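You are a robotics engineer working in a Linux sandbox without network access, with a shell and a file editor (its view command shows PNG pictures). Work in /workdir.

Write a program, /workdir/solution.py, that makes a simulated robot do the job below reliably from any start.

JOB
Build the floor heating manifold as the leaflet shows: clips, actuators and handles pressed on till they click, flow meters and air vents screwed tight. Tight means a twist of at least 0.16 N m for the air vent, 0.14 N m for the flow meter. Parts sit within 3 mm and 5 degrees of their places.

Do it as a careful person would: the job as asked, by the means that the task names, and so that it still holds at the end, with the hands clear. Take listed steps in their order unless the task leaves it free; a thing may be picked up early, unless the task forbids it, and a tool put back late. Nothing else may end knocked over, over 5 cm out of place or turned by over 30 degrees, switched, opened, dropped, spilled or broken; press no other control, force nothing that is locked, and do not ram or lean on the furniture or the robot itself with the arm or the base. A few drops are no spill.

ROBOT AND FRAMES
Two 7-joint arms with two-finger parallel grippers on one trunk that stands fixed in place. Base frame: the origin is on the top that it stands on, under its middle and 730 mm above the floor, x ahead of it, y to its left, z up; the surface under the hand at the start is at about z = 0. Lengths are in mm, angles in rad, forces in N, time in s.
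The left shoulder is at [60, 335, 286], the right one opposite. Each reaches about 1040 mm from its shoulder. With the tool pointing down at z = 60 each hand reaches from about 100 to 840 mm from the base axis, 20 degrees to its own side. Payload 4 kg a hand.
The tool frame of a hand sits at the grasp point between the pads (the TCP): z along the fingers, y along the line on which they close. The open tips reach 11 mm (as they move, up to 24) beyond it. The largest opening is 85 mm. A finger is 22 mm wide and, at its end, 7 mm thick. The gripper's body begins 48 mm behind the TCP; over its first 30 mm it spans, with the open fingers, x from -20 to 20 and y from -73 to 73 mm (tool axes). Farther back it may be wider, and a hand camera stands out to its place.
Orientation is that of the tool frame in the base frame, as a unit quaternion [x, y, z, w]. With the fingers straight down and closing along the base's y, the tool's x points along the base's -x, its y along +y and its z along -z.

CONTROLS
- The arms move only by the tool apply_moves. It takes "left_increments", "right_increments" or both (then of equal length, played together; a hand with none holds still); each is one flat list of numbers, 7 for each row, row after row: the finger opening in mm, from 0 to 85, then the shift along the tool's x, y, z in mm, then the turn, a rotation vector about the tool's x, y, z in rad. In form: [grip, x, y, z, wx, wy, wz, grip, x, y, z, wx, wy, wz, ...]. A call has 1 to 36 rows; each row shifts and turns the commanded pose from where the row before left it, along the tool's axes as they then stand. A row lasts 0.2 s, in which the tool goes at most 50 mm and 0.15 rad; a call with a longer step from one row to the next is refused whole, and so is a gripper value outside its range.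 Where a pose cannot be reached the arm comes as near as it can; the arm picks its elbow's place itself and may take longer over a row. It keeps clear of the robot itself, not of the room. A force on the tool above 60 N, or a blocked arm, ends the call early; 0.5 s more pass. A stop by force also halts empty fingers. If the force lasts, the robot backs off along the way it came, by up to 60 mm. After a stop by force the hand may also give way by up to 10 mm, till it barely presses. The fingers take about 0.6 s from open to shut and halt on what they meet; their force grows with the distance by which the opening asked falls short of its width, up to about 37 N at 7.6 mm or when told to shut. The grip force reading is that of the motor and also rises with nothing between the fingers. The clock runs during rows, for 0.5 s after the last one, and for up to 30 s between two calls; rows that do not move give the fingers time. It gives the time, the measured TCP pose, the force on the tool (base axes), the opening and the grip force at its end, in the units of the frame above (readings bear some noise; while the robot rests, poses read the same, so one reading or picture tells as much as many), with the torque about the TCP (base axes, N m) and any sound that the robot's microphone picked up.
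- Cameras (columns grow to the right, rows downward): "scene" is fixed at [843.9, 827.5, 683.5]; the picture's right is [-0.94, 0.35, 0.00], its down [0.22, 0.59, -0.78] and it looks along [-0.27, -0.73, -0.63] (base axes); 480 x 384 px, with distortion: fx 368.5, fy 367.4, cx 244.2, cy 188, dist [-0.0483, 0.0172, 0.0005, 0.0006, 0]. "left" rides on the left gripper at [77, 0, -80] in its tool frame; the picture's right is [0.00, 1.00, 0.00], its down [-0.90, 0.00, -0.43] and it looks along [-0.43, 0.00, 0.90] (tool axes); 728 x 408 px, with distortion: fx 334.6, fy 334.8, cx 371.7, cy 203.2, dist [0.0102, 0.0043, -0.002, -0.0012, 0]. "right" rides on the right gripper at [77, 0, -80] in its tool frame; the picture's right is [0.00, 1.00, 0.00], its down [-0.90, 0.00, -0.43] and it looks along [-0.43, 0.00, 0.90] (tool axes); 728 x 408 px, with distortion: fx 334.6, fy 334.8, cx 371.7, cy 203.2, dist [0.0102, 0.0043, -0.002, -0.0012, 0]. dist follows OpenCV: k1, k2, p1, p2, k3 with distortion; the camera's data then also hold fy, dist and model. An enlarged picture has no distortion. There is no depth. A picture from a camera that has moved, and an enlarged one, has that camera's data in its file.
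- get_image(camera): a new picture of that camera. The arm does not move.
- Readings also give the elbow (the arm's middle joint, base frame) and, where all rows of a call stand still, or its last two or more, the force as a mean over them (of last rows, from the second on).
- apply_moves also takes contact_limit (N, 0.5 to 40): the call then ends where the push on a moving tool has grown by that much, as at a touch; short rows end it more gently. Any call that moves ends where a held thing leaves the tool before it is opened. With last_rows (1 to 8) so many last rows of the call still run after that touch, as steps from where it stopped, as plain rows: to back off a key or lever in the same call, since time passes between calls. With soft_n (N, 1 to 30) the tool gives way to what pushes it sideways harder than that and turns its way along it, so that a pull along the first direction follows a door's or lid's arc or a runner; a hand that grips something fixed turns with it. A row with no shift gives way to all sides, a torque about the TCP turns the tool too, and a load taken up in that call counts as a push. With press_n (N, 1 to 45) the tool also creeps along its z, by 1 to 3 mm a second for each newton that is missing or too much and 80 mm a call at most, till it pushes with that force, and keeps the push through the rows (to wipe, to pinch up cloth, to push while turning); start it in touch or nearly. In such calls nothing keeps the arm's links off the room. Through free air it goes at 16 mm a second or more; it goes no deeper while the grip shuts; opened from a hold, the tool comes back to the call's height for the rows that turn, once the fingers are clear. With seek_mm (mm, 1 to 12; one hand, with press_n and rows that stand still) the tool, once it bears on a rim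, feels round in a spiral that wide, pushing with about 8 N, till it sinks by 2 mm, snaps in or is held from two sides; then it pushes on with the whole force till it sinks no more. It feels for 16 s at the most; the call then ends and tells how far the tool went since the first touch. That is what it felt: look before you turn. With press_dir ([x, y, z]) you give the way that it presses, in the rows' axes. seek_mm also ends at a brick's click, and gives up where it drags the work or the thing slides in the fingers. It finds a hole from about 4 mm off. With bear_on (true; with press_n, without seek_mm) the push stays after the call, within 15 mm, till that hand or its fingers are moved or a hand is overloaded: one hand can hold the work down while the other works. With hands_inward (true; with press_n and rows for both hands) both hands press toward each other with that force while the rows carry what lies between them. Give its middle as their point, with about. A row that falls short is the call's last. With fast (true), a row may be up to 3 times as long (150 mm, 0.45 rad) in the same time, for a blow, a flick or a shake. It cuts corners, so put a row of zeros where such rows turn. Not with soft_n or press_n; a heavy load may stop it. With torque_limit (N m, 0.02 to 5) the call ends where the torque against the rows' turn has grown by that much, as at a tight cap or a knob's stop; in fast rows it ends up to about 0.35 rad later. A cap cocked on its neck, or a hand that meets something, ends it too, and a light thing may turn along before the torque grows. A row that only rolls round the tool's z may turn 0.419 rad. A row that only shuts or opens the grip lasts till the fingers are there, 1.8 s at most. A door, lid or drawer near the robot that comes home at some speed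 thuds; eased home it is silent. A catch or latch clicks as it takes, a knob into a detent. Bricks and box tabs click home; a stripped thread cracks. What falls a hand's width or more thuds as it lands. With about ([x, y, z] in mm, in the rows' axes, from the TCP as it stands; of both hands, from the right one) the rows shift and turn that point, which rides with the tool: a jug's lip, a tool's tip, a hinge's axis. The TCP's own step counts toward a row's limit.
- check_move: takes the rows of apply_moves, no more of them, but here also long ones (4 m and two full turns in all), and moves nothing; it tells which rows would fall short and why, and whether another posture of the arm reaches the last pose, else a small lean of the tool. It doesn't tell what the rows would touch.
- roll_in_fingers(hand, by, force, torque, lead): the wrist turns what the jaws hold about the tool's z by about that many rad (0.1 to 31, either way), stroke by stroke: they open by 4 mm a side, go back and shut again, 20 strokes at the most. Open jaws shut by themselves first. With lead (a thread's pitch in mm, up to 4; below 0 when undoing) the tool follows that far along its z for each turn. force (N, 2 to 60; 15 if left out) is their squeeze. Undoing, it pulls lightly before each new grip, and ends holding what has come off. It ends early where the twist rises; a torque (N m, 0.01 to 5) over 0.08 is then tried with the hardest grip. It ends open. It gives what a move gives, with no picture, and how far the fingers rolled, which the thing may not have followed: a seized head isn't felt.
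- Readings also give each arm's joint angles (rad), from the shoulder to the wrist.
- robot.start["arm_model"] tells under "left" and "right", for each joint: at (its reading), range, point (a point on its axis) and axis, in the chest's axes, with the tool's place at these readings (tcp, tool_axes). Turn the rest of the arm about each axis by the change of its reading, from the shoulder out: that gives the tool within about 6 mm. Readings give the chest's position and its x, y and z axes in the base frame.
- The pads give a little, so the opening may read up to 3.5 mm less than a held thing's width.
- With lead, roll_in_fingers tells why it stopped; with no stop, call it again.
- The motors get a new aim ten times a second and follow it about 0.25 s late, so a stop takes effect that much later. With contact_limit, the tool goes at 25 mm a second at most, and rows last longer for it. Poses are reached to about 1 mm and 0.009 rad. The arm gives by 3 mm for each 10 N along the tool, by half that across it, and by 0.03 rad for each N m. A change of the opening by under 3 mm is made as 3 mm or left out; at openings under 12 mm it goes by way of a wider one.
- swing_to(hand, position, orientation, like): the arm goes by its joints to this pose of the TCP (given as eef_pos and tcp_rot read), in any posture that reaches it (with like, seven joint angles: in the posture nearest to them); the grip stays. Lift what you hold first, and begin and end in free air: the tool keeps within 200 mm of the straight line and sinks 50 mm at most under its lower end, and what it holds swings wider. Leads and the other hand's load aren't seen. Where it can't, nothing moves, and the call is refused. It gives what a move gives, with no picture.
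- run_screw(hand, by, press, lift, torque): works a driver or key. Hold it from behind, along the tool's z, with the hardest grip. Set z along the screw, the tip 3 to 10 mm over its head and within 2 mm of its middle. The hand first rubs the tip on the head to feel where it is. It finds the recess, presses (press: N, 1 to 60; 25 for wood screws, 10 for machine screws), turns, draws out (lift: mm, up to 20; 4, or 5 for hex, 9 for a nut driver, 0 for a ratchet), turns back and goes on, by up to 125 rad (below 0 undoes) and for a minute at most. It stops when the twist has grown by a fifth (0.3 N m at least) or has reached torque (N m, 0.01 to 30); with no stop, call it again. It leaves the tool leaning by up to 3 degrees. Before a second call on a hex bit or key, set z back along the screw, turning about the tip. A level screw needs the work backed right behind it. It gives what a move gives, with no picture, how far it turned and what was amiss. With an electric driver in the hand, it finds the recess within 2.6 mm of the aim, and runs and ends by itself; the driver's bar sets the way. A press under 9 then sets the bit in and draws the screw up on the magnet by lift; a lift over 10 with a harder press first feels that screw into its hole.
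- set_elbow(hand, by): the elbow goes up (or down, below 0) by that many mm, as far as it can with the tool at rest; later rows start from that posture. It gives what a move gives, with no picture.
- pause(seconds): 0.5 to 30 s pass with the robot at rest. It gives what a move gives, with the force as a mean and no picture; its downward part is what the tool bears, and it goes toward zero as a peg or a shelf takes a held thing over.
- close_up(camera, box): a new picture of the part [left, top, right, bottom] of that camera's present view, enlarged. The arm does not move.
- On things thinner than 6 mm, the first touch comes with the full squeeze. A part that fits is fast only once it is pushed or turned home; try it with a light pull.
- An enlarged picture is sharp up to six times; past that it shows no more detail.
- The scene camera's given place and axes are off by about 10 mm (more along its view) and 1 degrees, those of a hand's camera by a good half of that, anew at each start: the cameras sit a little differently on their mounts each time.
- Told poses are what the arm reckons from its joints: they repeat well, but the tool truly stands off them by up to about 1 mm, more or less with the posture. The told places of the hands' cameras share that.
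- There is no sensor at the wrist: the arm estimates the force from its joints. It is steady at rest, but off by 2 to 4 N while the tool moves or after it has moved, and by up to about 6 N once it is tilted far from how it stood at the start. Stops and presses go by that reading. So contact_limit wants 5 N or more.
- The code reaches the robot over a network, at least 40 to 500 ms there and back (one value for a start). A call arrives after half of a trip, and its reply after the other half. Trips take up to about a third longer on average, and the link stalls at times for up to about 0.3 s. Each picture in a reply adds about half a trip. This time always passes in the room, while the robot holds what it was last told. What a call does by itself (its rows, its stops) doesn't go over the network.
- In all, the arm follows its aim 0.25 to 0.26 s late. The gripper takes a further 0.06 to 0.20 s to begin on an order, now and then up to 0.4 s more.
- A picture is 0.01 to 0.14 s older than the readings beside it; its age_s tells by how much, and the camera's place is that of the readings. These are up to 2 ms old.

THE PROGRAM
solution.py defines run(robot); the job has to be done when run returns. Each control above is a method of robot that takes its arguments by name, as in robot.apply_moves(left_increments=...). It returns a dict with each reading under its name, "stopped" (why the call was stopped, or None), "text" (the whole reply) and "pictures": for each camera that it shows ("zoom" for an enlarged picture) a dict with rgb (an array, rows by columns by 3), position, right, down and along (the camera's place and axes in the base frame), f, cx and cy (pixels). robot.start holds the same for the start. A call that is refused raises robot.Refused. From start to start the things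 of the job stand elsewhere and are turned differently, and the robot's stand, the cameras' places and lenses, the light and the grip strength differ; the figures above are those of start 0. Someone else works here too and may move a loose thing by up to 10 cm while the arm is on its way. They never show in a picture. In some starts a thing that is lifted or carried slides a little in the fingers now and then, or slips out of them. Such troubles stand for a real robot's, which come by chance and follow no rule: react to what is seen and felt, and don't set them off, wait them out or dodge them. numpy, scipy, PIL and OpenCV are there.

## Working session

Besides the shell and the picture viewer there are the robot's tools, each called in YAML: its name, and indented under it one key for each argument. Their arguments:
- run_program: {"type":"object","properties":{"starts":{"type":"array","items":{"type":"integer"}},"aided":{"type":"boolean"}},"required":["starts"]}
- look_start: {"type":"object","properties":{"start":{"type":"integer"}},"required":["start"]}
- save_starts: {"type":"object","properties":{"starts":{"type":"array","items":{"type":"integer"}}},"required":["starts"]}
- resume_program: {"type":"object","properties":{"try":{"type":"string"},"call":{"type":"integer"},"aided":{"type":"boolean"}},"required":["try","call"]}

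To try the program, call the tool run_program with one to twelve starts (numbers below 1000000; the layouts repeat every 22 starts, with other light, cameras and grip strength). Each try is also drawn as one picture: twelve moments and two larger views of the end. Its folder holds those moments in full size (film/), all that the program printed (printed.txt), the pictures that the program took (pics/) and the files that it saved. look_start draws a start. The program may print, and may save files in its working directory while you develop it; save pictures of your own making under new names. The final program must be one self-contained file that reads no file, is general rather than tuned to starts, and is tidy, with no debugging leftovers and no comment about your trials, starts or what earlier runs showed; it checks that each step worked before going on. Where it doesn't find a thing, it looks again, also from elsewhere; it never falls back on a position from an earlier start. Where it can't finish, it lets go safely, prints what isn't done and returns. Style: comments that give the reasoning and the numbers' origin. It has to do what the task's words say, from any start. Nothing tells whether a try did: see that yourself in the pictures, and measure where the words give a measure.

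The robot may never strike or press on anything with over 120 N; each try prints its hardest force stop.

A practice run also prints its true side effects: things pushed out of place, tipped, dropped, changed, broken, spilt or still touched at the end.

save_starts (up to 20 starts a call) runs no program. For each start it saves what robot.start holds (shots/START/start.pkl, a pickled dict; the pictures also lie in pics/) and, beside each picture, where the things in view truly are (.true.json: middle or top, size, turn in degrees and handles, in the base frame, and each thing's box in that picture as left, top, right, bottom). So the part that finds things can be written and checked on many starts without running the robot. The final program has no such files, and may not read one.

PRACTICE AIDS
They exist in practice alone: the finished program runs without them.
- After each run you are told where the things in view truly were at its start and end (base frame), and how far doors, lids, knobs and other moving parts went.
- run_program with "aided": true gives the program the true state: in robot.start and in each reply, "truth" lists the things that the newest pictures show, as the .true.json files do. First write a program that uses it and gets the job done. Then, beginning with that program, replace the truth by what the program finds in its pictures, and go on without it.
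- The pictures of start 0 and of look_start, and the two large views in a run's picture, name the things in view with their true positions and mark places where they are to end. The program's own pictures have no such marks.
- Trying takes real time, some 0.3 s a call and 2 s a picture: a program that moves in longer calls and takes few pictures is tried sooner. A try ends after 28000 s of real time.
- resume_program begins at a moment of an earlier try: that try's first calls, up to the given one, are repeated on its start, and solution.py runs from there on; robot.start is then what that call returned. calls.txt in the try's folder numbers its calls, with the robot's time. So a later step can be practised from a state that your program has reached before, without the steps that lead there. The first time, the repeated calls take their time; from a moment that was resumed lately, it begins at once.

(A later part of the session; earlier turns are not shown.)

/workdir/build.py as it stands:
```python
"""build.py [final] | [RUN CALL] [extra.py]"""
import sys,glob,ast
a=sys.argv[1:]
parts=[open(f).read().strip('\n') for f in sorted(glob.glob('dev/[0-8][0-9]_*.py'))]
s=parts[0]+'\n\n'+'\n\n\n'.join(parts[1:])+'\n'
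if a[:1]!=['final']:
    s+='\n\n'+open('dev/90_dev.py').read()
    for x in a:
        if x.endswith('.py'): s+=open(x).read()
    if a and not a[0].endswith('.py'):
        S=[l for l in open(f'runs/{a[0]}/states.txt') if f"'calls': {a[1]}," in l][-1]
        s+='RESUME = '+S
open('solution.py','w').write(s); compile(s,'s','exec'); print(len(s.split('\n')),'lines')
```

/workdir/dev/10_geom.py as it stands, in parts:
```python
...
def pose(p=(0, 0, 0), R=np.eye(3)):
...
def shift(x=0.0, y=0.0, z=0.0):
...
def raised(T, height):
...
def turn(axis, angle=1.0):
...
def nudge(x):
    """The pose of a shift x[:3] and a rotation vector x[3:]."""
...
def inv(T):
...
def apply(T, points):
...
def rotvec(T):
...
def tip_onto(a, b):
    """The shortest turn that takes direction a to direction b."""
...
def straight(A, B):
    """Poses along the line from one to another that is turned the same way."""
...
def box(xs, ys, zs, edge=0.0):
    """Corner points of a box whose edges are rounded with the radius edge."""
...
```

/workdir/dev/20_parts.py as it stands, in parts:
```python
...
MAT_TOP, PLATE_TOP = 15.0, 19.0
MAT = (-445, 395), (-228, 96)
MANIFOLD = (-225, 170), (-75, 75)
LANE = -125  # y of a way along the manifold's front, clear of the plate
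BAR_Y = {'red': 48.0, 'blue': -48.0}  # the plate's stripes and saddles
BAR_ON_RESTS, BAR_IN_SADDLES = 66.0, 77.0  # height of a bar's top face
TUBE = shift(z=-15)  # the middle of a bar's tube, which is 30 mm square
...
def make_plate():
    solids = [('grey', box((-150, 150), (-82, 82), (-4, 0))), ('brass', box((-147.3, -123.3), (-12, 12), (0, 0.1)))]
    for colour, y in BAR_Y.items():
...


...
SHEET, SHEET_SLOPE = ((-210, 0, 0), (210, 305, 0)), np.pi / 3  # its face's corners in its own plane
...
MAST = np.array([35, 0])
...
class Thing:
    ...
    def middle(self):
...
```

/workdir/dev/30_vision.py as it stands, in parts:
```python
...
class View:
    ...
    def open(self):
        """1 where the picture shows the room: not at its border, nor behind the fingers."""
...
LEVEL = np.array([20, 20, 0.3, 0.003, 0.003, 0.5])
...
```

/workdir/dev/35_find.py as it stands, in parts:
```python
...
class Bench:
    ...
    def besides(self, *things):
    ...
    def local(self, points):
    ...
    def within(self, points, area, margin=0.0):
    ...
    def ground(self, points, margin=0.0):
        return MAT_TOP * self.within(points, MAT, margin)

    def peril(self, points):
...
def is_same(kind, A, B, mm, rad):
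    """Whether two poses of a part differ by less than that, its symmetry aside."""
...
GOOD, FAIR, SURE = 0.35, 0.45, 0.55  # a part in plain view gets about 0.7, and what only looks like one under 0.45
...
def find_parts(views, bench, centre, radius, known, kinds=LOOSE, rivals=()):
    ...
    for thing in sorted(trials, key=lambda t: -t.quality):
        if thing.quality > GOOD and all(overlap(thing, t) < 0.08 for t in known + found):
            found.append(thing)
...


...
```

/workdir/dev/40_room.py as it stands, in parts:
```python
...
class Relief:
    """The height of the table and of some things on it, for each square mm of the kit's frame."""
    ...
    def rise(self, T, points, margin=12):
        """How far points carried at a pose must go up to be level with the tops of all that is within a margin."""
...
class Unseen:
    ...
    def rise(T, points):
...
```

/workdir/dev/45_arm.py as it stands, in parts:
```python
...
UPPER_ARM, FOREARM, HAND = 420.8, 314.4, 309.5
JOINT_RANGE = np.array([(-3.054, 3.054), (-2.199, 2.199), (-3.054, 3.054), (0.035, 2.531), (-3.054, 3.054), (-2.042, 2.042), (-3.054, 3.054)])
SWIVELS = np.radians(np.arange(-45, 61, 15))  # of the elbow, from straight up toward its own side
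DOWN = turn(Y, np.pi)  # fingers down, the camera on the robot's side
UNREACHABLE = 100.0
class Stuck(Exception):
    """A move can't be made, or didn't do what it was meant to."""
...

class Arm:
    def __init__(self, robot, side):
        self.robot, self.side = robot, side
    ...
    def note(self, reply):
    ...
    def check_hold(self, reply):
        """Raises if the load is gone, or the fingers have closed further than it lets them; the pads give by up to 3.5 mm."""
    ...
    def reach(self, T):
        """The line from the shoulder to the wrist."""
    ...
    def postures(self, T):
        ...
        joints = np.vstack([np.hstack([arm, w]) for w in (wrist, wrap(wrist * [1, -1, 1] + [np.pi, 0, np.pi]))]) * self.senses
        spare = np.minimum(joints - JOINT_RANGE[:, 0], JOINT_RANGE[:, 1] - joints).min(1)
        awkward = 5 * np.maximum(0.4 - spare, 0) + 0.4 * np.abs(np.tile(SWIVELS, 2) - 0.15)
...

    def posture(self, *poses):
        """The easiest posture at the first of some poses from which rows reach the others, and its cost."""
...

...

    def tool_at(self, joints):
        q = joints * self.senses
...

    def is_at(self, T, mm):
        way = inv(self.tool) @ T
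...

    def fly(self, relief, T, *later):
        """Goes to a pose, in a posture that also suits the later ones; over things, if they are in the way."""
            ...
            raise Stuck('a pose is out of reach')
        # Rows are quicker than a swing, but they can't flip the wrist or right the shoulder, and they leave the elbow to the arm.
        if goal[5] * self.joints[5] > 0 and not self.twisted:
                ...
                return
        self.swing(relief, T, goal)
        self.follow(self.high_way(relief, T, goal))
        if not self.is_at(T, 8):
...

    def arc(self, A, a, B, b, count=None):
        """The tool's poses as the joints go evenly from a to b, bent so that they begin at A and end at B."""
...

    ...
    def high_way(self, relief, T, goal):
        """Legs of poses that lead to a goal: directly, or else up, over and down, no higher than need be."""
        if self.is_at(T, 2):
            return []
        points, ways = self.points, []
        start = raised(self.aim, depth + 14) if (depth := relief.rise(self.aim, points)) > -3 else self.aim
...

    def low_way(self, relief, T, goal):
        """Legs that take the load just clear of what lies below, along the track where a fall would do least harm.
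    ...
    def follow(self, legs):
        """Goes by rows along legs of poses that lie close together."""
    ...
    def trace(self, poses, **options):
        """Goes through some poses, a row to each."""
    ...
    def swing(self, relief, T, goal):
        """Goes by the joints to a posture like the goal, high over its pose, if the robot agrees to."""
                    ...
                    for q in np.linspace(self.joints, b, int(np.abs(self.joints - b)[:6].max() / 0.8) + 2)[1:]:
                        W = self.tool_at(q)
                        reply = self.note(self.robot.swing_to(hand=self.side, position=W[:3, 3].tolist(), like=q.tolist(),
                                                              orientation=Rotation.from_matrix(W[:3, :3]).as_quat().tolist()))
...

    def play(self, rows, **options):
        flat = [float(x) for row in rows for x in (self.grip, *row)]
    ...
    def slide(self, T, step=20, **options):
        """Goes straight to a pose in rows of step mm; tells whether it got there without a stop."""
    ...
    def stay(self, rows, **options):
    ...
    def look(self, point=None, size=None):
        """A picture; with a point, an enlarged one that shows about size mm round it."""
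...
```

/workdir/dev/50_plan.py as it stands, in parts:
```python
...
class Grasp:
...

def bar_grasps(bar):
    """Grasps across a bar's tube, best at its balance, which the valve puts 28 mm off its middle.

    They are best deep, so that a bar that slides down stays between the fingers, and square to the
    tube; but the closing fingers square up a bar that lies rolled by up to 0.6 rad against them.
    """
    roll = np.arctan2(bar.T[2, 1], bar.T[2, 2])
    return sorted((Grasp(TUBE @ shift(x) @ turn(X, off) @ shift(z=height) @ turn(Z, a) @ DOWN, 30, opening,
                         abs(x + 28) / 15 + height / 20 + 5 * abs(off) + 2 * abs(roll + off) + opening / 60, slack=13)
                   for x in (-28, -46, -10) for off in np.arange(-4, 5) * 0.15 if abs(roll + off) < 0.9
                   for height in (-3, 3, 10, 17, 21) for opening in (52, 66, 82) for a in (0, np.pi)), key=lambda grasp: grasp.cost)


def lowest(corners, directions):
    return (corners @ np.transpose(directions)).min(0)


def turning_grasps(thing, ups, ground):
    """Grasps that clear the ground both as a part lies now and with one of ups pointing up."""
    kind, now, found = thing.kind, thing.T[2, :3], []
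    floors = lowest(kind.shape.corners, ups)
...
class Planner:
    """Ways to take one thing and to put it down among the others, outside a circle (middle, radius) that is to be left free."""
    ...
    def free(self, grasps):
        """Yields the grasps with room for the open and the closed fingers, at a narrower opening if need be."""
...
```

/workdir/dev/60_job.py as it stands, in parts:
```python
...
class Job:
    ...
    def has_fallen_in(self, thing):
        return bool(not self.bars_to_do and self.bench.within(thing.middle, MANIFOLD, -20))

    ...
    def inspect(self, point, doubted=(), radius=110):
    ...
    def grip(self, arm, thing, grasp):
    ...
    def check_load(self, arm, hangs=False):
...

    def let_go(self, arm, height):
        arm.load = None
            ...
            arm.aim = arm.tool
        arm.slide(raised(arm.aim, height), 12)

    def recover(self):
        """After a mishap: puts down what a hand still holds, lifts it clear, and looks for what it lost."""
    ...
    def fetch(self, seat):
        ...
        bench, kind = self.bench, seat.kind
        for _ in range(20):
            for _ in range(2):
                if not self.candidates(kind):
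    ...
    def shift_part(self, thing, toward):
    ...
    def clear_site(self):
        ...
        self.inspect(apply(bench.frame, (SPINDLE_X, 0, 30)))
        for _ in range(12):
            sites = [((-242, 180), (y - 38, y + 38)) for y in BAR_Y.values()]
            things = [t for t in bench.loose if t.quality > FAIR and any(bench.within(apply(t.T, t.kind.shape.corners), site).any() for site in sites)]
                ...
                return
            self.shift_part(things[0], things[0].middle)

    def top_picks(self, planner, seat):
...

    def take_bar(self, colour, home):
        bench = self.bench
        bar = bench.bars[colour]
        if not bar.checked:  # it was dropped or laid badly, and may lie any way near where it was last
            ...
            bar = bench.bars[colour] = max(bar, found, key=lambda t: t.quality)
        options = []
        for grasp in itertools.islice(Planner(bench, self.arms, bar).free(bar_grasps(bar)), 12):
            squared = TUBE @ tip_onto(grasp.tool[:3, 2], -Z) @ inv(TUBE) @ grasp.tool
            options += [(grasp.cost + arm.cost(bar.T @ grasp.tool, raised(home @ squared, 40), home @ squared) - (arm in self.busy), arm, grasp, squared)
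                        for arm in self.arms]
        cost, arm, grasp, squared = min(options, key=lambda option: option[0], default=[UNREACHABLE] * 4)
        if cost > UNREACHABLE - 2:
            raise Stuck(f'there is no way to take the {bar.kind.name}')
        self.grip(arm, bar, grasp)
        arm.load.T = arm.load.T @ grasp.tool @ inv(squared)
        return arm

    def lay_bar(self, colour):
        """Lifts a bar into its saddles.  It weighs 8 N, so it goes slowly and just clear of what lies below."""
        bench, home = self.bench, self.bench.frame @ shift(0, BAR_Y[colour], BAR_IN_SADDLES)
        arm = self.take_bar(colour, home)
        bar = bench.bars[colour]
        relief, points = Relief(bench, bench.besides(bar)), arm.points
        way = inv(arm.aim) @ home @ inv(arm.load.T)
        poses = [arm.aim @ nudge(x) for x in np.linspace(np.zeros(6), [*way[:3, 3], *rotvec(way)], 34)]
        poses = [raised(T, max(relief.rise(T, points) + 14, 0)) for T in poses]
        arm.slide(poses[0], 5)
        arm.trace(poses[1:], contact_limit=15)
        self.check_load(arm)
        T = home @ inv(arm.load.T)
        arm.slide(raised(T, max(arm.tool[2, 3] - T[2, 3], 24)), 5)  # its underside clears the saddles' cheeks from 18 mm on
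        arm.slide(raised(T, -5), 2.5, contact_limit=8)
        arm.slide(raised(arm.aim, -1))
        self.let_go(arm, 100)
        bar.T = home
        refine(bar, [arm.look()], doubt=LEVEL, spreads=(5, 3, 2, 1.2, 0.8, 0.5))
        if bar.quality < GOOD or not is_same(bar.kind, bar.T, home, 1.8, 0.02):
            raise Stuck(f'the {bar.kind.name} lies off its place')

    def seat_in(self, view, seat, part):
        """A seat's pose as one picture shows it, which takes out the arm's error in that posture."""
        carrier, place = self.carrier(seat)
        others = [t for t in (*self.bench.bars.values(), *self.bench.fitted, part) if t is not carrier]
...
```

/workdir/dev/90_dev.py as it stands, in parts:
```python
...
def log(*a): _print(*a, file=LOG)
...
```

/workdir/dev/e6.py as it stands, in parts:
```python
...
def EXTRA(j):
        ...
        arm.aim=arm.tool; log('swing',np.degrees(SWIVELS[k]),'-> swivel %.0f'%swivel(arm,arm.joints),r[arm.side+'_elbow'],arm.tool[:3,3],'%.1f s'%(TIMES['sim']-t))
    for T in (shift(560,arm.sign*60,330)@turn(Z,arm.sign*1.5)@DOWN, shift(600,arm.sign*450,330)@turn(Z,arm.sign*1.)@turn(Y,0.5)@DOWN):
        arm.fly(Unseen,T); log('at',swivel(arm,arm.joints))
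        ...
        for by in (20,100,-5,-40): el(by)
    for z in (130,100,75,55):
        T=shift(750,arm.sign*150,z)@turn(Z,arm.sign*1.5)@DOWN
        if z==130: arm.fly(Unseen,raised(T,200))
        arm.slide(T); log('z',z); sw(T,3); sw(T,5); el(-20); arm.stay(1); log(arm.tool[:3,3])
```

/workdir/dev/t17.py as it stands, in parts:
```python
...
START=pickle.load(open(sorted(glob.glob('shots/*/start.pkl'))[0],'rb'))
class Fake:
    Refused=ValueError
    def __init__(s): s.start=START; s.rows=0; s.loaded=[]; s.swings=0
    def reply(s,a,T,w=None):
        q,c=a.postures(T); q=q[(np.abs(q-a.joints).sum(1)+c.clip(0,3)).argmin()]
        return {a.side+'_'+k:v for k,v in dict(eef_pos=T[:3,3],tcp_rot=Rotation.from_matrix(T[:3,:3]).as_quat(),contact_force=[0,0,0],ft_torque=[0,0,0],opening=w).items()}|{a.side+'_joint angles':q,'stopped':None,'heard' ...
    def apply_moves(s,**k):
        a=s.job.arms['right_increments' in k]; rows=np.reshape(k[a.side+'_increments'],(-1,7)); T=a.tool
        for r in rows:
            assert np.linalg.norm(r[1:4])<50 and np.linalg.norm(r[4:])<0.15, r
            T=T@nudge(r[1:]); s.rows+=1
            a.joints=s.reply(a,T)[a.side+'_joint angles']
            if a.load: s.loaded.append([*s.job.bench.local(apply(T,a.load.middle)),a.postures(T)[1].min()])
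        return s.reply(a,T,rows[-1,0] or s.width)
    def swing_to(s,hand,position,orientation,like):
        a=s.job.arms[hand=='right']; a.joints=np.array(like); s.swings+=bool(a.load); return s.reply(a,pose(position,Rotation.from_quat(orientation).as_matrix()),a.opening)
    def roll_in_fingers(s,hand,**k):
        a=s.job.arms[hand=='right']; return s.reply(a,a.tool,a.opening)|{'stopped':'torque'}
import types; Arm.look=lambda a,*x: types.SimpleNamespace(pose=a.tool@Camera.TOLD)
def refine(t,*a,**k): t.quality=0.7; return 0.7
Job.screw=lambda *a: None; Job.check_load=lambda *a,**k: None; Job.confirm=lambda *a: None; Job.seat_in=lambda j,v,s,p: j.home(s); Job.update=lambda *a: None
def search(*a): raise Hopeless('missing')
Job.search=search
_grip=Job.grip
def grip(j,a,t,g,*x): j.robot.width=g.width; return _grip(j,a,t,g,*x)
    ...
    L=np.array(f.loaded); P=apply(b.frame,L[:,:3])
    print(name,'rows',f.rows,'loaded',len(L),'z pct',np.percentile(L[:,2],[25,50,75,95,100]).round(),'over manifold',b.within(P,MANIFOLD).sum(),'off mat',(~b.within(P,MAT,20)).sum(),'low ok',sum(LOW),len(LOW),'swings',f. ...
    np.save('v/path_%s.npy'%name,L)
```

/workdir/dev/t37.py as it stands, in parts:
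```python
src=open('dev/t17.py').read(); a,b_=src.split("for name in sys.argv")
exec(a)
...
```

run_program:
  starts: [1,2]
  aided: true

```text
start 1: the program ran to its end; ended at 28 s after 13 calls; force stops 0; side effects: none; picture: runs/033_start1/film.png
truly, at the start (base frame, mm): flow bar middle [582.0, 40.0, 52.0], turned 90.0 degrees; dial thermometer middle [642.0, 383.0, 36.0], turned 90.0 degrees; return bar middle [648.0, 40.0, 52.0], turned 90.0 degrees; dial thermometer middle [642.0, 313.0, 36.0], turned 90.0 degrees; saddle clip middle [600.0, -190.0, 24.0], turned -29.0 degrees; saddle clip middle [676.0, -411.0, 14.0], turned -22.0 degrees; saddle clip middle [621.0, -296.0, 24.0], turned 172.0 degrees; saddle clip middle [571.0, -251.0, 24.0], turned -102.0 degrees; flow meter middle [552.0, 311.0, 26.0], turned -91.0 degrees; flow meter middle [639.0, 441.0, 26.0], turned -21.0 degrees; flow meter middle [468.0, 250.0, 28.0], turned 100.0 degrees; flow meter middle [581.0, 435.0, 26.0], turned 81.0 degrees; air vent middle [529.0, 256.0, 30.0], turned -135.0 degrees; air vent middle [511.0, 369.0, 30.0], turned 59.0 degrees; loop actuator middle [395.0, -139.0, 34.0], turned 74.0 degrees; loop actuator middle [477.0, -353.0, 34.0], turned 92.0 degrees
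truly, at the end (base frame, mm): flow bar middle [582.0, 40.0, 52.0], turned 90.0 degrees; dial thermometer middle [642.0, 383.0, 36.0], turned 90.0 degrees; return bar middle [648.0, 40.0, 52.0], turned 90.0 degrees; dial thermometer middle [642.0, 313.0, 36.0], turned 90.0 degrees; saddle clip middle [600.0, -190.0, 24.0], turned -29.0 degrees; saddle clip middle [676.0, -411.0, 14.0], turned -22.0 degrees; saddle clip middle [621.0, -296.0, 24.0], turned 172.0 degrees; saddle clip middle [571.0, -251.0, 24.0], turned -102.0 degrees; flow meter middle [552.0, 311.0, 26.0], turned -91.0 degrees; flow meter middle [639.0, 441.0, 26.0], turned -21.0 degrees; flow meter middle [468.0, 250.0, 28.0], turned 100.0 degrees; flow meter middle [581.0, 435.0, 26.0], turned 81.0 degrees; air vent middle [529.0, 256.0, 30.0], turned -135.0 degrees; air vent middle [511.0, 369.0, 30.0], turned 59.0 degrees; loop actuator middle [395.0, -139.0, 34.0], turned 74.0 degrees; loop actuator middle [477.0, -353.0, 34.0], turned 92.0 degrees

start 2: the program ran to its end; ended at 26 s after 13 calls; force stops 0; side effects: none; picture: runs/033_start2/film.png
truly, at the start (base frame, mm): flow bar middle [582.0, 40.0, 52.0], turned 90.0 degrees; dial thermometer middle [642.0, 383.0, 36.0], turned 90.0 degrees; return bar middle [648.0, 40.0, 52.0], turned 90.0 degrees; dial thermometer middle [642.0, 313.0, 36.0], turned 90.0 degrees; saddle clip middle [598.0, -205.0, 24.0], turned 101.0 degrees; saddle clip middle [568.0, -247.0, 29.0], turned 90.0 degrees; saddle clip middle [665.0, -281.0, 24.0], turned 27.0 degrees; saddle clip middle [597.0, -365.0, 24.0], turned -79.0 degrees; flow meter middle [626.0, 253.0, 26.0], turned -111.0 degrees; flow meter middle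 [566.0, 384.0, 26.0], turned -34.0 degrees; flow meter middle [527.0, 263.0, 26.0], turned -5.0 degrees; flow meter middle [427.0, 407.0, 26.0], turned 119.0 degrees; air vent middle [433.0, 257.0, 30.0], turned -117.0 degrees; air vent middle [379.0, 416.0, 30.0], turned -57.0 degrees; loop actuator middle [299.0, -239.0, 19.0], turned 178.0 degrees; loop actuator middle [456.0, -151.0, 34.0], turned -177.0 degrees
truly, at the end (base frame, mm): flow bar middle [582.0, 40.0, 52.0], turned 90.0 degrees; dial thermometer middle [642.0, 383.0, 36.0], turned 90.0 degrees; return bar middle [648.0, 40.0, 52.0], turned 90.0 degrees; dial thermometer middle [642.0, 313.0, 36.0], turned 90.0 degrees; saddle clip middle [598.0, -205.0, 24.0], turned 101.0 degrees; saddle clip middle [568.0, -247.0, 29.0], turned 90.0 degrees; saddle clip middle [665.0, -281.0, 24.0], turned 27.0 degrees; saddle clip middle [597.0, -365.0, 24.0], turned -79.0 degrees; flow meter middle [626.0, 253.0, 26.0], turned -111.0 degrees; flow meter middle [566.0, 384.0, 26.0], turned -34.0 degrees; flow meter middle [527.0, 263.0, 26.0], turned -5.0 degrees; flow meter middle [427.0, 407.0, 26.0], turned 119.0 degrees; air vent middle [433.0, 257.0, 30.0], turned -117.0 degrees; air vent middle [379.0, 416.0, 30.0], turned -57.0 degrees; loop actuator middle [456.0, -151.0, 34.0], turned -177.0 degrees; loop actuator middle [514.0, -368.0, 34.0], turned 14.0 degrees
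```

```bash
cd /workdir; cut -c1-260 runs/033_start*/log.txt | grep -v "^   #"
```

```text
at 16.050799140949813
elbow -30 -> swivel 40 [349.9, -288.0, 588.2] [559.9 -60.1 329.6] 2.0 s None chest axes: [[1.0, 0.0, 0.0], [0.0, 1.0, 0.0], [0.0, 0.0, 1.0]]
elbow 100 -> swivel 20 [316.1, -256.1, 610.9] [559.8 -60.  330. ] 2.0 s None chest axes: [[1.0, 0.0, 0.0], [0.0, 1.0, 0.0], [0.0, 0.0, 1.0]]
elbow -5 -> swivel 20 [316.1, -256.1, 610.9] [559.8 -60.  329.9] 1.0 s None chest axes: [[1.0, 0.0, 0.0], [0.0, 1.0, 0.0], [0.0, 0.0, 1.0]]
elbow -40 -> swivel 48 [362.1, -296.0, 576.9] [559.9 -60.2 329.6] 2.2 s None chest axes: [[1.0, 0.0, 0.0], [0.0, 1.0, 0.0], [0.0, 0.0, 1.0]]
swing -29.999999999999996 -> swivel -27 [261.1, -150.0, 608.9] [560.3 -59.9 330.4] 5.3 s
elbow 20 -> swivel -21 [265.1, -165.1, 613.8] [560.  -60.1 330.1] 1.4 s None chest axes: [[1.0, 0.0, 0.0], [0.0, 1.0, 0.0], [0.0, 0.0, 1.0]]
elbow 100 -> swivel -9 [276.2, -193.0, 620.1] [560.  -59.9 330.3] 1.5 s None chest axes: [[1.0, 0.0, 0.0], [0.0, 1.0, 0.0], [0.0, 0.0, 1.0]]
elbow -5 -> swivel -9 [276.0, -192.0, 619.8] [559.8 -59.8 330. ] 1.1 s None chest axes: [[1.0, 0.0, 0.0], [0.0, 1.0, 0.0], [0.0, 0.0, 1.0]]
elbow -40 -> swivel -45 [253.9, -107.0, 585.9] [559.8 -59.9 329.7] 2.6 s None chest axes: [[1.0, 0.0, 0.0], [0.0, 1.0, 0.0], [0.0, 0.0, 1.0]]
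Traceback (most recent call last):
  File "solution.py", line 2310, in run
  File "solution.py", line 2339, in EXTRA
  File "solution.py", line 1156, in fly
<run_path>.Stuck: a pose is out of reach

== end #13 cpu 1 pics 0 {'apply_moves': 14, 'sim': 27, 'set_elbow': 21, 'swing_to': 9} 92 MB
at 12.372138810893802
elbow -30 -> swivel 40 [349.2, 288.0, 588.9] [559.4  60.2 330.1] 2.0 s None chest axes: [[1.0, 0.0, 0.0], [0.0, 1.0, 0.0], [0.0, 0.0, 1.0]]
elbow 100 -> swivel 15 [308.1, 246.9, 616.0] [559.8  60.1 330. ] 1.9 s None chest axes: [[1.0, 0.0, 0.0], [0.0, 1.0, 0.0], [0.0, 0.0, 1.0]]
elbow -5 -> swivel 15 [308.1, 246.9, 616.0] [559.8  60.4 329.9] 0.9 s None chest axes: [[1.0, 0.0, 0.0], [0.0, 1.0, 0.0], [0.0, 0.0, 1.0]]
elbow -40 -> swivel 47 [360.9, 296.1, 577.9] [559.9  60.4 329.3] 2.1 s None chest axes: [[1.0, 0.0, 0.0], [0.0, 1.0, 0.0], [0.0, 0.0, 1.0]]
swing -29.999999999999996 -> swivel -27 [262.0, 150.1, 608.0] [559.9  60.  329.7] 5.0 s
elbow 20 -> swivel -25 [262.9, 155.0, 609.9] [559.9  60.3 329.5] 1.3 s None chest axes: [[1.0, 0.0, 0.0], [0.0, 1.0, 0.0], [0.0, 0.0, 1.0]]
elbow 100 -> swivel -22 [264.9, 160.9, 612.0] [559.9  60.3 329.6] 1.4 s None chest axes: [[1.0, 0.0, 0.0], [0.0, 1.0, 0.0], [0.0, 0.0, 1.0]]
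elbow -5 -> swivel -22 [264.9, 160.9, 612.0] [559.9  60.3 329.5] 0.9 s None chest axes: [[1.0, 0.0, 0.0], [0.0, 1.0, 0.0], [0.0, 0.0, 1.0]]
elbow -40 -> swivel -22 [264.9, 160.9, 612.0] [559.9  60.3 329.5] 2.5 s None chest axes: [[1.0, 0.0, 0.0], [0.0, 1.0, 0.0], [0.0, 0.0, 1.0]]
Traceback (most recent call last):
  File "solution.py", line 2310, in run
  File "solution.py", line 2339, in EXTRA
  File "solution.py", line 1156, in fly
<run_path>.Stuck: a pose is out of reach

== end #13 cpu 1 pics 0 {'apply_moves': 12, 'sim': 25, 'set_elbow': 18, 'swing_to': 8} 91 MB
```

```bash
cd /workdir && python3 - <<'EOF'
s=open('dev/e6.py').read()
a=s.index("    for T in (shift(560"); b=s.index("    for z in (130")
s=s[:a]+s[b:]
s=s.replace("(130,100,75,55)","(150,110,90,70,55,40)").replace("shift(750,arm.sign*150,z)","shift(700,arm.sign*100,z)").replace("sw(T,3); sw(T,5); el(-20); arm.stay(1); log(arm.tool[:3,3])","sw(T,3); sw(T,5); arm.stay(1); log(arm.tool[:3,3])").replace("if z==130: arm.fly(Unseen,raised(T,200))","if z==150: arm.fly(Unseen,shift(600,arm.sign*100,330)@turn(Z,arm.sign*1.5)@DOWN)")
open('dev/e6.py','w').write(s)
EOF
python3 build.py dev/e6.py
```

```text
2342 lines
```

run_program:
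  starts: [1]
  aided: true

```text
start 1: the program ran to its end; ended at 39 s after 21 calls; force stops 0; side effects: mf bar blue is still touched; picture: runs/034_start1/film.png
truly, at the start (base frame, mm): flow bar middle [582.0, 40.0, 52.0], turned 90.0 degrees; dial thermometer middle [642.0, 383.0, 36.0], turned 90.0 degrees; return bar middle [648.0, 40.0, 52.0], turned 90.0 degrees; dial thermometer middle [642.0, 313.0, 36.0], turned 90.0 degrees; saddle clip middle [600.0, -190.0, 24.0], turned -29.0 degrees; saddle clip middle [676.0, -411.0, 14.0], turned -22.0 degrees; saddle clip middle [621.0, -296.0, 24.0], turned 172.0 degrees; saddle clip middle [571.0, -251.0, 24.0], turned -102.0 degrees; flow meter middle [552.0, 311.0, 26.0], turned -91.0 degrees; flow meter middle [639.0, 441.0, 26.0], turned -21.0 degrees; flow meter middle [468.0, 250.0, 28.0], turned 100.0 degrees; flow meter middle [581.0, 435.0, 26.0], turned 81.0 degrees; air vent middle [529.0, 256.0, 30.0], turned -135.0 degrees; air vent middle [511.0, 369.0, 30.0], turned 59.0 degrees; loop actuator middle [395.0, -139.0, 34.0], turned 74.0 degrees; loop actuator middle [477.0, -353.0, 34.0], turned 92.0 degrees
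truly, at the end (base frame, mm): flow bar middle [582.0, 41.0, 52.0], turned 90.0 degrees; dial thermometer middle [642.0, 383.0, 36.0], turned 90.0 degrees; return bar middle [643.0, 34.0, 72.0], turned 94.0 degrees; dial thermometer middle [642.0, 313.0, 36.0], turned 90.0 degrees; saddle clip middle [600.0, -190.0, 24.0], turned -25.0 degrees; saddle clip middle [676.0, -411.0, 14.0], turned -22.0 degrees; saddle clip middle [621.0, -296.0, 24.0], turned 171.0 degrees; saddle clip middle [571.0, -251.0, 24.0], turned -86.0 degrees; flow meter middle [550.0, 311.0, 26.0], turned -143.0 degrees; flow meter middle [639.0, 440.0, 26.0], turned -72.0 degrees; flow meter middle [469.0, 250.0, 28.0], turned 55.0 degrees; flow meter middle [580.0, 435.0, 26.0], turned 133.0 degrees; air vent middle [527.0, 258.0, 30.0], turned 137.0 degrees; air vent middle [509.0, 371.0, 30.0], turned 147.0 degrees; loop actuator middle [392.0, -138.0, 34.0], turned 158.0 degrees; loop actuator middle [474.0, -353.0, 34.0], turned 177.0 degrees
```

```bash
cd /workdir; cut -c1-360 runs/034_start*/log.txt | grep -v "^   #"; grep -h REFUSED runs/0[123]*/log.txt | cut -c1-200 | sed 's/\[.*//' | sort | uniq -c
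```

```text
z 150
swing 0.0 -> swivel 1 [409.0, -213.1, 490.9] [699.6 -99.9 150.4] 1.7 s
swing 29.999999999999996 -> swivel 29 [429.1, -257.9, 475.0] [ 699.9 -100.7  149.8] 2.4 s
[ 699.9 -100.3  150.1]
z 110
swing 0.0 -> swivel -1 [411.0, -207.9, 483.0] [ 700.2 -100.2  110.3] 2.5 s
swing 29.999999999999996 -> swivel 28 [434.8, -260.1, 463.9] [700.2 -99.9 110.3] 2.4 s
[700.2 -99.9 110.2]
z 90
swing 0.0 -> swivel 1 [416.9, -211.1, 474.1] [699.9 -99.7  90.6] 2.4 s
swing 29.999999999999996 -> swivel 28 [438.1, -262.0, 458.0] [ 700.2 -100.1   90.2] 2.4 s
[700.1 -99.9  90.4]
z 70
swing 0.0 -> swivel 0 [419.9, -210.0, 467.1] [700.  -99.4  75.5] 2.4 s
swing 29.999999999999996 -> swivel 29 [442.0, -263.1, 449.9] [700.1 -99.3  75.5] 2.5 s
[700.1 -99.3  75.6]
Traceback (most recent call last):
  File "solution.py", line 2310, in run
  File "solution.py", line 2341, in EXTRA
  File "solution.py", line 1314, in slide
<run_path>.Stuck: a move fell short

== end #21 cpu 1 pics 0 {'apply_moves': 40, 'sim': 38, 'swing_to': 46} 91 MB
     30    REFUSED swing_to it found no way there; nothing moved 
```

```bash
cd /workdir && cat dev/ed.py && python3 - <<'EOF'
exec(open('dev/ed.py').read())
# ---- elbow
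between(A,"        spare = np.minimum(joints - JOINT_RANGE[:, 0]","    def posture(self, *poses):",'''        awkward = strain(joints) + 0.4 * np.abs(np.tile(SWIVELS, 2) - 0.15)
        awkward += np.interp(np.pi / 2 - np.arcsin(line[2]) - lift, (-0.08, 0, 0.2), (UNREACHABLE, 5, 0))  # leaning back twists the shoulder
        awkward += 10 * sum(np.linalg.norm(self.reach(W) - span * line) < 50 and W[:3, 0] @ T[:3, 0] > 0.9 for W in self.shunned)
        elbows = self.shoulder + UPPER_ARM * upper[np.abs(SWIVELS - 0.25) < 0.3, :, 2]  # it drifts, so it needs some play
        return joints, awkward + self.nearness(elbows, self.shoulder + span * line)

    def nearness(self, elbows, wrists):
        """The cost of how near the links get to things: they are 90 mm thick, and halt 125 mm from the mast's axis."""
        links = np.vstack([np.linspace(ends, elbows, 12) for ends in (self.shoulder, wrists)])
        cost = np.interp(np.linalg.norm(links[..., :2] - MAST, axis=2).min(), (139, 140, 190), (UNREACHABLE, 3, 0))
        if self.to_leaflet is not None:
            links = apply(self.to_leaflet, links)
            cost += np.interp(np.linalg.norm(links - links.clip(*SHEET), axis=2).min(), (56, 57, 85), (UNREACHABLE, 3, 0))
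        return cost

''')
sub(A,'''class Arm:
''','''def strain(joints):
    """For each posture, the cost of joints near their limits, and of a flipped or a straight wrist."""
    spare = np.minimum(joints - JOINT_RANGE[:, 0], JOINT_RANGE[:, 1] - joints).min(1)
    return 5 * np.maximum(0.4 - spare, 0) + UNREACHABLE * (spare < 0.1) + 0.8 * (joints[:, 5] < 0) + 5 * np.maximum(0.35 - np.abs(joints[:, 5]), 0)


class Arm:
''')
between(A,"    def tool_at(self, joints):","    def is_at(self, T, mm):",'''    def chain(self, joints):
        """The frames of the seven joints, which turn about z and y by turns, and of the tool."""
        steps = [shift(z=length) @ turn(axis, q) for length, axis, q in
                 zip((0, 0, 0, UPPER_ARM, FOREARM, 0, 0, HAND), (Z, Y) * 3 + (Z, Z), (*joints * self.senses, np.pi))]
        return shift(*self.shoulder) @ np.array(list(itertools.accumulate(steps, np.matmul)))

    def tool_at(self, joints):
        return self.chain(joints)[-1]

    def course(self, joints, poses):
        """The last posture, and the cost of the worst, along poses that lie close together.

        In rows the arm moves its joints as little as it can, which may swivel the elbow by a radian.
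        """
        postures, frames = [joints], [self.chain(joints)]
        for T in poses:
            places, axes = frames[-1][:7, :3, 3], frames[-1][range(7), :3, [2, 1] * 3 + [2]] * self.senses[:, None]
            effects = np.hstack([np.cross(axes, places[-1] - places) / HAND, axes]).T
            wanted = [*(self.shoulder + self.reach(T) - places[-1]) / HAND, *rotvec(T @ inv(frames[-1][-1]))]
            postures.append(postures[-1] + np.linalg.lstsq(effects, wanted, rcond=0.003)[0])
            frames.append(self.chain(postures[-1]))
        postures, places = np.array(postures), np.array(frames)[:, :, :3, 3]
        twist = np.interp(postures[:, 1].min(), (0, 0.15), (5, 0))
        return postures[-1], strain(postures).max() + twist + self.nearness(places[:, 3], places[:, 4])

''')
between(A,"        # Rows are quicker than a swing, but they can't flip","        self.swing(relief, T, goal)\n",'''        # Rows are quicker than a swing, but they can't flip the wrist or right the shoulder.
        if goal[5] * self.joints[5] > 0 and not self.twisted:
            self.steer(self.load and self.low_way(relief, T, goal) or self.high_way(relief, T, goal), [straight(T, W) for W in later])
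            if self.is_at(T, 8) and not self.twisted:
                return
''')
sub(A,'''    def arc(self, A, a, B, b, count=None):''','''    def steer(self, legs, later):
        """Follows legs, unless the links would touch something on them or the later ones.

        Where that helps, the elbow first swivels to a better start, once the first leg has lifted the hand clear.
        """
        poses = [W for leg in legs[1:] + later for W in leg[::3] + leg[-1:]]
        start = now = self.course(self.joints, legs[0][::3] + legs[0][-1:])[0]
        cost = self.course(now, poses)[1]
        for joints in self.postures(legs[0][-1])[0] if cost > 1.5 else ():
            if joints[5] * now[5] > 0 and (far := np.abs(joints - now).max()) < 1.8:
                cost, start = min((cost, start), (self.course(joints, poses)[1] + 1 + far / 2, joints), key=lambda option: option[0])
        if cost < UNREACHABLE and start is not now:
            self.follow(legs[:1])
            with contextlib.suppress(self.robot.Refused):
                for joints in np.linspace(self.joints, start, int(np.abs(start - self.joints).max() / 0.15) + 2)[1:]:
                    self.swing_to(legs[0][-1], joints)  # in steps so short that the tool stays within 2 mm
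                self.follow(legs[1:])
        elif cost < UNREACHABLE:
            self.follow(legs)

    def arc(self, A, a, B, b, count=None):''')
sub(A,'''            return []
        points, ways''','''            return [[T]]
        points, ways''')
between(A,"                        W = self.tool_at(q)\n","    def play(self, rows, **options):",'''                        self.swing_to(self.tool_at(q), q)
                    return

    def swing_to(self, T, joints):
        reply = self.note(self.robot.swing_to(hand=self.side, position=T[:3, 3].tolist(), like=joints.tolist(),
                                              orientation=Rotation.from_matrix(T[:3, :3]).as_quat().tolist()))
        self.aim = self.tool
        self.check_hold(reply)

''')
# ---- phantoms
sub(F,'''        return MAT_TOP * self.within(points, MAT, margin)
''','''        return MAT_TOP * self.within(points, MAT, margin) + (PLATE_TOP - MAT_TOP) * self.within(points, PLATE_AREA, margin)
''')
sub(PA,"MANIFOLD = (-225, 170), (-75, 75)\n","PLATE_AREA = (-150, 150), (-82, 82)\nMANIFOLD = (-225, 170), (-75, 75)\n")
sub(PA,"box((-150, 150), (-82, 82), (-4, 0))","box(*PLATE_AREA, (MAT_TOP - PLATE_TOP, 0))")
sub(F,'''        if thing.quality > GOOD and all(overlap''','''        corners = apply(thing.T, thing.kind.shape.corners)
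        sunk = (corners[:, 2] < bench.ground(corners, 6) - 7).any()
        if thing.quality > GOOD and not sunk and all(overlap''')
sub(J,'''        return bool(not self.bars_to_do and self.bench.within(thing.middle, MANIFOLD, -20))''','''        return bool(self.bench.within(thing.middle, PLATE_AREA) if self.bars_to_do else self.bench.within(thing.middle, MANIFOLD, -20))''')
sub(J,'''            self.shift_part(things[0], things[0].middle)
''','''            if things[0].checked:
                self.shift_part(things[0], things[0].middle)
            else:
                self.inspect(things[0].middle, things[:1])
''')
sub(J,"        for _ in range(12):\n            sites","        for _ in range(20):\n            sites")
# ---- bar on its side
between(P,"def bar_grasps(bar):","def lowest(corners",'''def bar_grasps(bar):
    """Grasps across a bar's tube, best at its balance, which the valve puts 28 mm off its middle.

    They are best deep, so that a bar that slides down stays between the fingers, and square to the
    tube; but the closing fingers square up a bar that lies rolled by up to 0.6 rad against them.
    One that lies on its side is pinched from port to outlet and laid about half rolled on the
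    saddles' cheeks, from where it can be taken across the tube.
    """
    roll = np.arctan2(bar.T[2, 1], bar.T[2, 2])
    grasps = [Grasp(TUBE @ shift(x) @ turn(X, off) @ shift(z=height) @ turn(Z, a) @ DOWN, 30, opening,
                    abs(x + 28) / 15 + height / 20 + 5 * abs(off) + 2 * abs(roll + off) + opening / 60, Z, 13)
              for x in (-28, -46, -10) for off in np.arange(-4, 5) * 0.15 if abs(roll + off) < 0.9
              for height in (-3, 3, 10, 17, 21) for opening in (52, 66, 82) for a in (0, np.pi)]
    grasps += [Grasp(shift(-25, 0, -17.5) @ turn(X, -np.copysign(np.pi / 2, roll)) @ shift(z=height) @ turn(Z, a) @ DOWN, 60, 80,
                     4 + height / 10 + 4 * left, turn(X, -np.copysign(left, roll))[:3, 2], 10)
               for height in (7, 10, 13) for left in (0.75, 1.0) for a in (0, np.pi) if abs(roll) > 1.2]
    return sorted(grasps, key=lambda grasp: grasp.cost)


''')
between(J,"        options = []\n        for grasp in itertools.islice(Planner(bench, self.arms, bar)","    def seat_in(self, view",'''        options = []
        for grasp in itertools.islice(Planner(bench, self.arms, bar).free(bar_grasps(bar)), 12):
            line = grasp.tool[:3, 1]
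            squared = TUBE @ tip_onto(line, line * (np.abs(line) > 0.75)) @ inv(TUBE) @ grasp.tool
            goal = home @ TUBE @ tip_onto(grasp.up, Z) @ inv(TUBE)
            options += [(grasp.cost + arm.cost(bar.T @ grasp.tool, raised(goal @ squared, 40), goal @ squared) - (arm in self.busy),
                         arm, grasp, squared, goal) for arm in self.arms]
        cost, arm, grasp, squared, goal = min(options, key=lambda option: option[0], default=[UNREACHABLE] * 5)
        if cost > UNREACHABLE - 2:
            raise Stuck(f'there is no way to take the {bar.kind.name}')
        self.grip(arm, bar, grasp)
        arm.load.T = arm.load.T @ grasp.tool @ inv(squared)
        return arm, goal

    def lay_bar(self, colour):
        """Lifts a bar into its saddles.  It weighs 8 N, so it goes slowly and just clear of what lies below."""
        bench, home = self.bench, self.bench.frame @ shift(0, BAR_Y[colour], BAR_IN_SADDLES)
        arm, goal = self.take_bar(colour, home)
        bar = bench.bars[colour]
        relief, points = Relief(bench, bench.besides(bar)), arm.points
        way = inv(arm.aim) @ goal @ inv(arm.load.T)
        poses = [arm.aim @ nudge(x) for x in np.linspace(np.zeros(6), [*way[:3, 3], *rotvec(way)], 34)]
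        poses = [raised(T, max(relief.rise(T, points) + 14, 0)) for T in poses]
        arm.slide(poses[0], 5)
        arm.trace(poses[1:], contact_limit=15)
        self.check_load(arm)
        T = goal @ inv(arm.load.T)
        arm.slide(raised(T, max(arm.tool[2, 3] - T[2, 3], 24)), 5)  # its underside clears the saddles' cheeks from 18 mm on
        arm.slide(raised(T, -5), 2.5, contact_limit=8)
        arm.slide(raised(arm.aim, -1))
        self.let_go(arm, 100, -arm.aim[:3, 2])
        bar.T = goal
        refine(bar, [arm.look()], doubt=LEVEL, spreads=(5, 3, 2, 1.2, 0.8, 0.5))
        if bar.quality < GOOD or not is_same(bar.kind, bar.T, home, 1.8, 0.02):
            raise Stuck(f'the {bar.kind.name} lies off its place')

''')
sub(J,'''    def take_bar(self, colour, home):
''','''    def take_bar(self, colour, home):
        """Grips a bar; gives the arm, and the pose in which that can lay it in its saddles."""
''')
sub(J,"    def let_go(self, arm, height):","    def let_go(self, arm, distance, way=Z):")
sub(J,"        arm.slide(raised(arm.aim, height), 12)\n\n    def recover","        arm.slide(shift(*distance * way) @ arm.aim, 12)\n\n    def recover")
EOF
sed -n '/def fly/,/def arc/p' dev/45_arm.py
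```

```text
def sub(f, a, b, n=1):
    s=open(f).read(); assert s.count(a)>=1, (f,a[:60]); assert n!=1 or s.count(a)==1, (f,a[:60],s.count(a)); open(f,'w').write(s.replace(a,b))
def between(f, a, b, new):
    s=open(f).read(); i=s.index(a); j=s.index(b,i) if b else len(s); open(f,'w').write(s[:i]+new+s[j:])
PA,V,F,RO,A,P,J,D=('dev/%s.py'%n for n in '20_parts 30_vision 35_find 40_room 45_arm 50_plan 60_job 90_dev'.split())
    def fly(self, relief, T, *later):
        """Goes to a pose, in a posture that also suits the later ones; over things, if they are in the way."""
        goal, cost = self.posture(T, *later)
        if cost >= UNREACHABLE:
            raise Stuck('a pose is out of reach')
        # Rows are quicker than a swing, but they can't flip the wrist or right the shoulder.
        if goal[5] * self.joints[5] > 0 and not self.twisted:
            self.steer(self.load and self.low_way(relief, T, goal) or self.high_way(relief, T, goal), [straight(T, W) for W in later])
            if self.is_at(T, 8) and not self.twisted:
                return
        self.swing(relief, T, goal)
        self.follow(self.high_way(relief, T, goal))
        if not self.is_at(T, 8):
            self.aim = self.tool
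            self.shunned.append(T)
            raise Stuck('a flight fell short')

    def steer(self, legs, later):
        """Follows legs, unless the links would touch something on them or the later ones.

        Where that helps, the elbow first swivels to a better start, once the first leg has lifted the hand clear.
        """
        poses = [W for leg in legs[1:] + later for W in leg[::3] + leg[-1:]]
        start = now = self.course(self.joints, legs[0][::3] + legs[0][-1:])[0]
        cost = self.course(now, poses)[1]
        for joints in self.postures(legs[0][-1])[0] if cost > 1.5 else ():
            if joints[5] * now[5] > 0 and (far := np.abs(joints - now).max()) < 1.8:
                cost, start = min((cost, start), (self.course(joints, poses)[1] + 1 + far / 2, joints), key=lambda option: option[0])
        if cost < UNREACHABLE and start is not now:
            self.follow(legs[:1])
            with contextlib.suppress(self.robot.Refused):
                for joints in np.linspace(self.joints, start, int(np.abs(start - self.joints).max() / 0.15) + 2)[1:]:
                    self.swing_to(legs[0][-1], joints)  # in steps so short that the tool stays within 2 mm
                self.follow(legs[1:])
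        elif cost < UNREACHABLE:
            self.follow(legs)

    def arc(self, A, a, B, b, count=None):
```

```bash
cd /workdir && python3 - <<'EOF'
exec(open('dev/ed.py').read())
between(A,"            self.steer(self.load and","        self.swing(relief, T, goal)\n",'''            legs = self.load and self.low_way(relief, T, goal) or self.high_way(relief, T, goal)
            if self.steer(legs, [straight(T, W) for W in later]) and self.is_at(T, 8) and not self.twisted:
                return
''')
between(A,"    def steer(self, legs, later):","    def arc(self, A",'''    def steer(self, legs, later):
        """Follows legs, unless the links would touch something on them or on the later ones; tells whether it did.

        Where that helps, the elbow swivels to a better start once the first leg has lifted the hand clear.
        """
        poses = [W for leg in legs[1:] + later for W in leg[::3] + leg[-1:]]
        start = now = self.course(self.joints, legs[0][::3] + legs[0][-1:])[0]
        cost = self.course(now, poses)[1]
        for joints in self.postures(legs[0][-1])[0] if cost > 1.5 else ():
            if joints[5] * now[5] > 0 and (far := np.abs(joints - now).max()) < 1.8:
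                cost, start = min((cost, start), (self.course(joints, poses)[1] + 1 + far / 2, joints), key=lambda option: option[0])
        if cost >= UNREACHABLE:
            return False
        if start is not now:
            self.follow(legs[:1])
            try:
                for joints in np.linspace(self.joints, start, int(np.abs(start - self.joints).max() / 0.15) + 2)[1:]:
                    self.swing_to(legs[0][-1], joints)  # in steps so short that the tool stays within 2 mm
            except self.robot.Refused:
                return False
        self.follow(legs[start is not now:])
        return True

''')
s=open('dev/t17.py').read()
a=s.index("    def reply(s,a,T"); b=s.index("    def roll_in_fingers")
s=s[:a]+'''    def reply(s,a,T,w=None):
        return {a.side+'_'+k:v for k,v in dict(eef_pos=T[:3,3],tcp_rot=Rotation.from_matrix(T[:3,:3]).as_quat(),contact_force=[0,0,0],ft_torque=[0,0,0],opening=w).items()}|{a.side+'_joint angles':s.q[a.side].copy(),'stopped':None,'heard':'snap','fingers rolled':18}
    def watch(s,a,T):
        q=s.q[a.side]; pl=a.chain(q)[:,:3,3]; L=np.vstack([np.linspace(a.shoulder,pl[3],30),np.linspace(pl[3],pl[4],30)]); l=apply(a.to_leaflet,L)
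        d=np.linalg.norm(l-l.clip(*SHEET),axis=1).min(); m=np.linalg.norm(L[:,:2]-MAST,axis=1).min(); sp=np.minimum(q-JOINT_RANGE[:,0],JOINT_RANGE[:,1]-q).min()
        if VERB and (d<56 or m<135 or sp<0.03): print('   near',a.side,'leaflet %.0f mast %.0f spare %.2f'%(d,m,sp),q,T[:3,3])
        s.worst=np.minimum(s.worst,[d,m,sp])
    def apply_moves(s,**k):
        a=s.job.arms['right_increments' in k]; rows=np.reshape(k[a.side+'_increments'],(-1,7)); T=a.tool
        for r in rows:
            assert np.linalg.norm(r[1:4])<50 and np.linalg.norm(r[4:])<0.15, r
            s.q[a.side]=a.course(s.q[a.side],[T@nudge(r[1:]/2),T@nudge(r[1:])])[0]; T=T@nudge(r[1:]); s.rows+=1; s.watch(a,T)
            if a.load: s.loaded.append([*s.job.bench.local(apply(T,a.load.middle)),a.postures(T)[1].min()])
        return s.reply(a,T,rows[-1,0] or s.width)
    def swing_to(s,hand,position,orientation,like):
        a=s.job.arms[hand=='right']; T=pose(position,Rotation.from_quat(orientation).as_matrix()); q=a.course(np.array(like),[T,T])[0]
        if np.linalg.norm((T-a.tool)[:3,3])<3:
            s.swivels+=1; s.dev=max(s.dev,np.linalg.norm((a.tool_at((q+s.q[hand])/2)-T)[:3,3]))
        else: s.swings[bool(a.load)]+=1
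        s.q[hand]=q; s.watch(a,T); return s.reply(a,T,a.opening)
'''+s[b:]
s=s.replace("s.loaded=[]; s.swings=0","s.loaded=[]; s.swings=[0,0]; s.swivels=0; s.dev=0; s.worst=np.full(3,999.); s.q={h:np.array(START[h+'_joint angles']) for h in ('left','right')}")
s=s.replace("class Fake:","import os; VERB=os.environ.get('VERB')\nclass Fake:")
s=s.replace("'swings',f.swings,","'swings',f.swings,'swivels',f.swivels,'dev %.1f'%f.dev,'leaflet/mast/spare',f.worst,")
open('dev/t17.py','w').write(s)
EOF
export OMP_NUM_THREADS=1; (VERB=1 python3 dev/t17.py 031_start43 031_start46 > v/a.txt 2>&1 &  VERB=1 python3 dev/t17.py 027_start28 031_start31 > v/b.txt 2>&1; wait); cut -c1-260 v/a.txt | tail -40; cut -c1-260 v/b.txt | tail -40
```

```text
missing clip at 110 mm on the return bar
031_start43 rows 1510 loaded 553 z pct [ 41.  67.  89. 105. 121.] over manifold 159 off mat 19 low ok 9 9 swings [0, 0] swivels 24 dev 4.2 leaflet/mast/spare [ 80.47 184.57   0.12] awk 1.3 37s
031_start46 rows 4420 loaded 1716 z pct [ 47.  67. 101. 127. 150.] over manifold 560 off mat 26 low ok 35 35 swings [0, 0] swivels 14 dev 3.9 leaflet/mast/spare [ 81.75 192.19   0.17] awk 1.1 132s
027_start28 rows 5445 loaded 2039 z pct [ 45.  59.  96. 126. 150.] over manifold 564 off mat 85 low ok 41 41 swings [0, 0] swivels 23 dev 4.2 leaflet/mast/spare [ 58.67 173.45   0.12] awk 2.7 161s
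031_start31 rows 4506 loaded 1718 z pct [ 46.  67. 102. 128. 150.] over manifold 569 off mat 29 low ok 34 34 swings [0, 0] swivels 11 dev 3.9 leaflet/mast/spare [ 82.36 211.79   0.1 ] awk 1.3 129s
```

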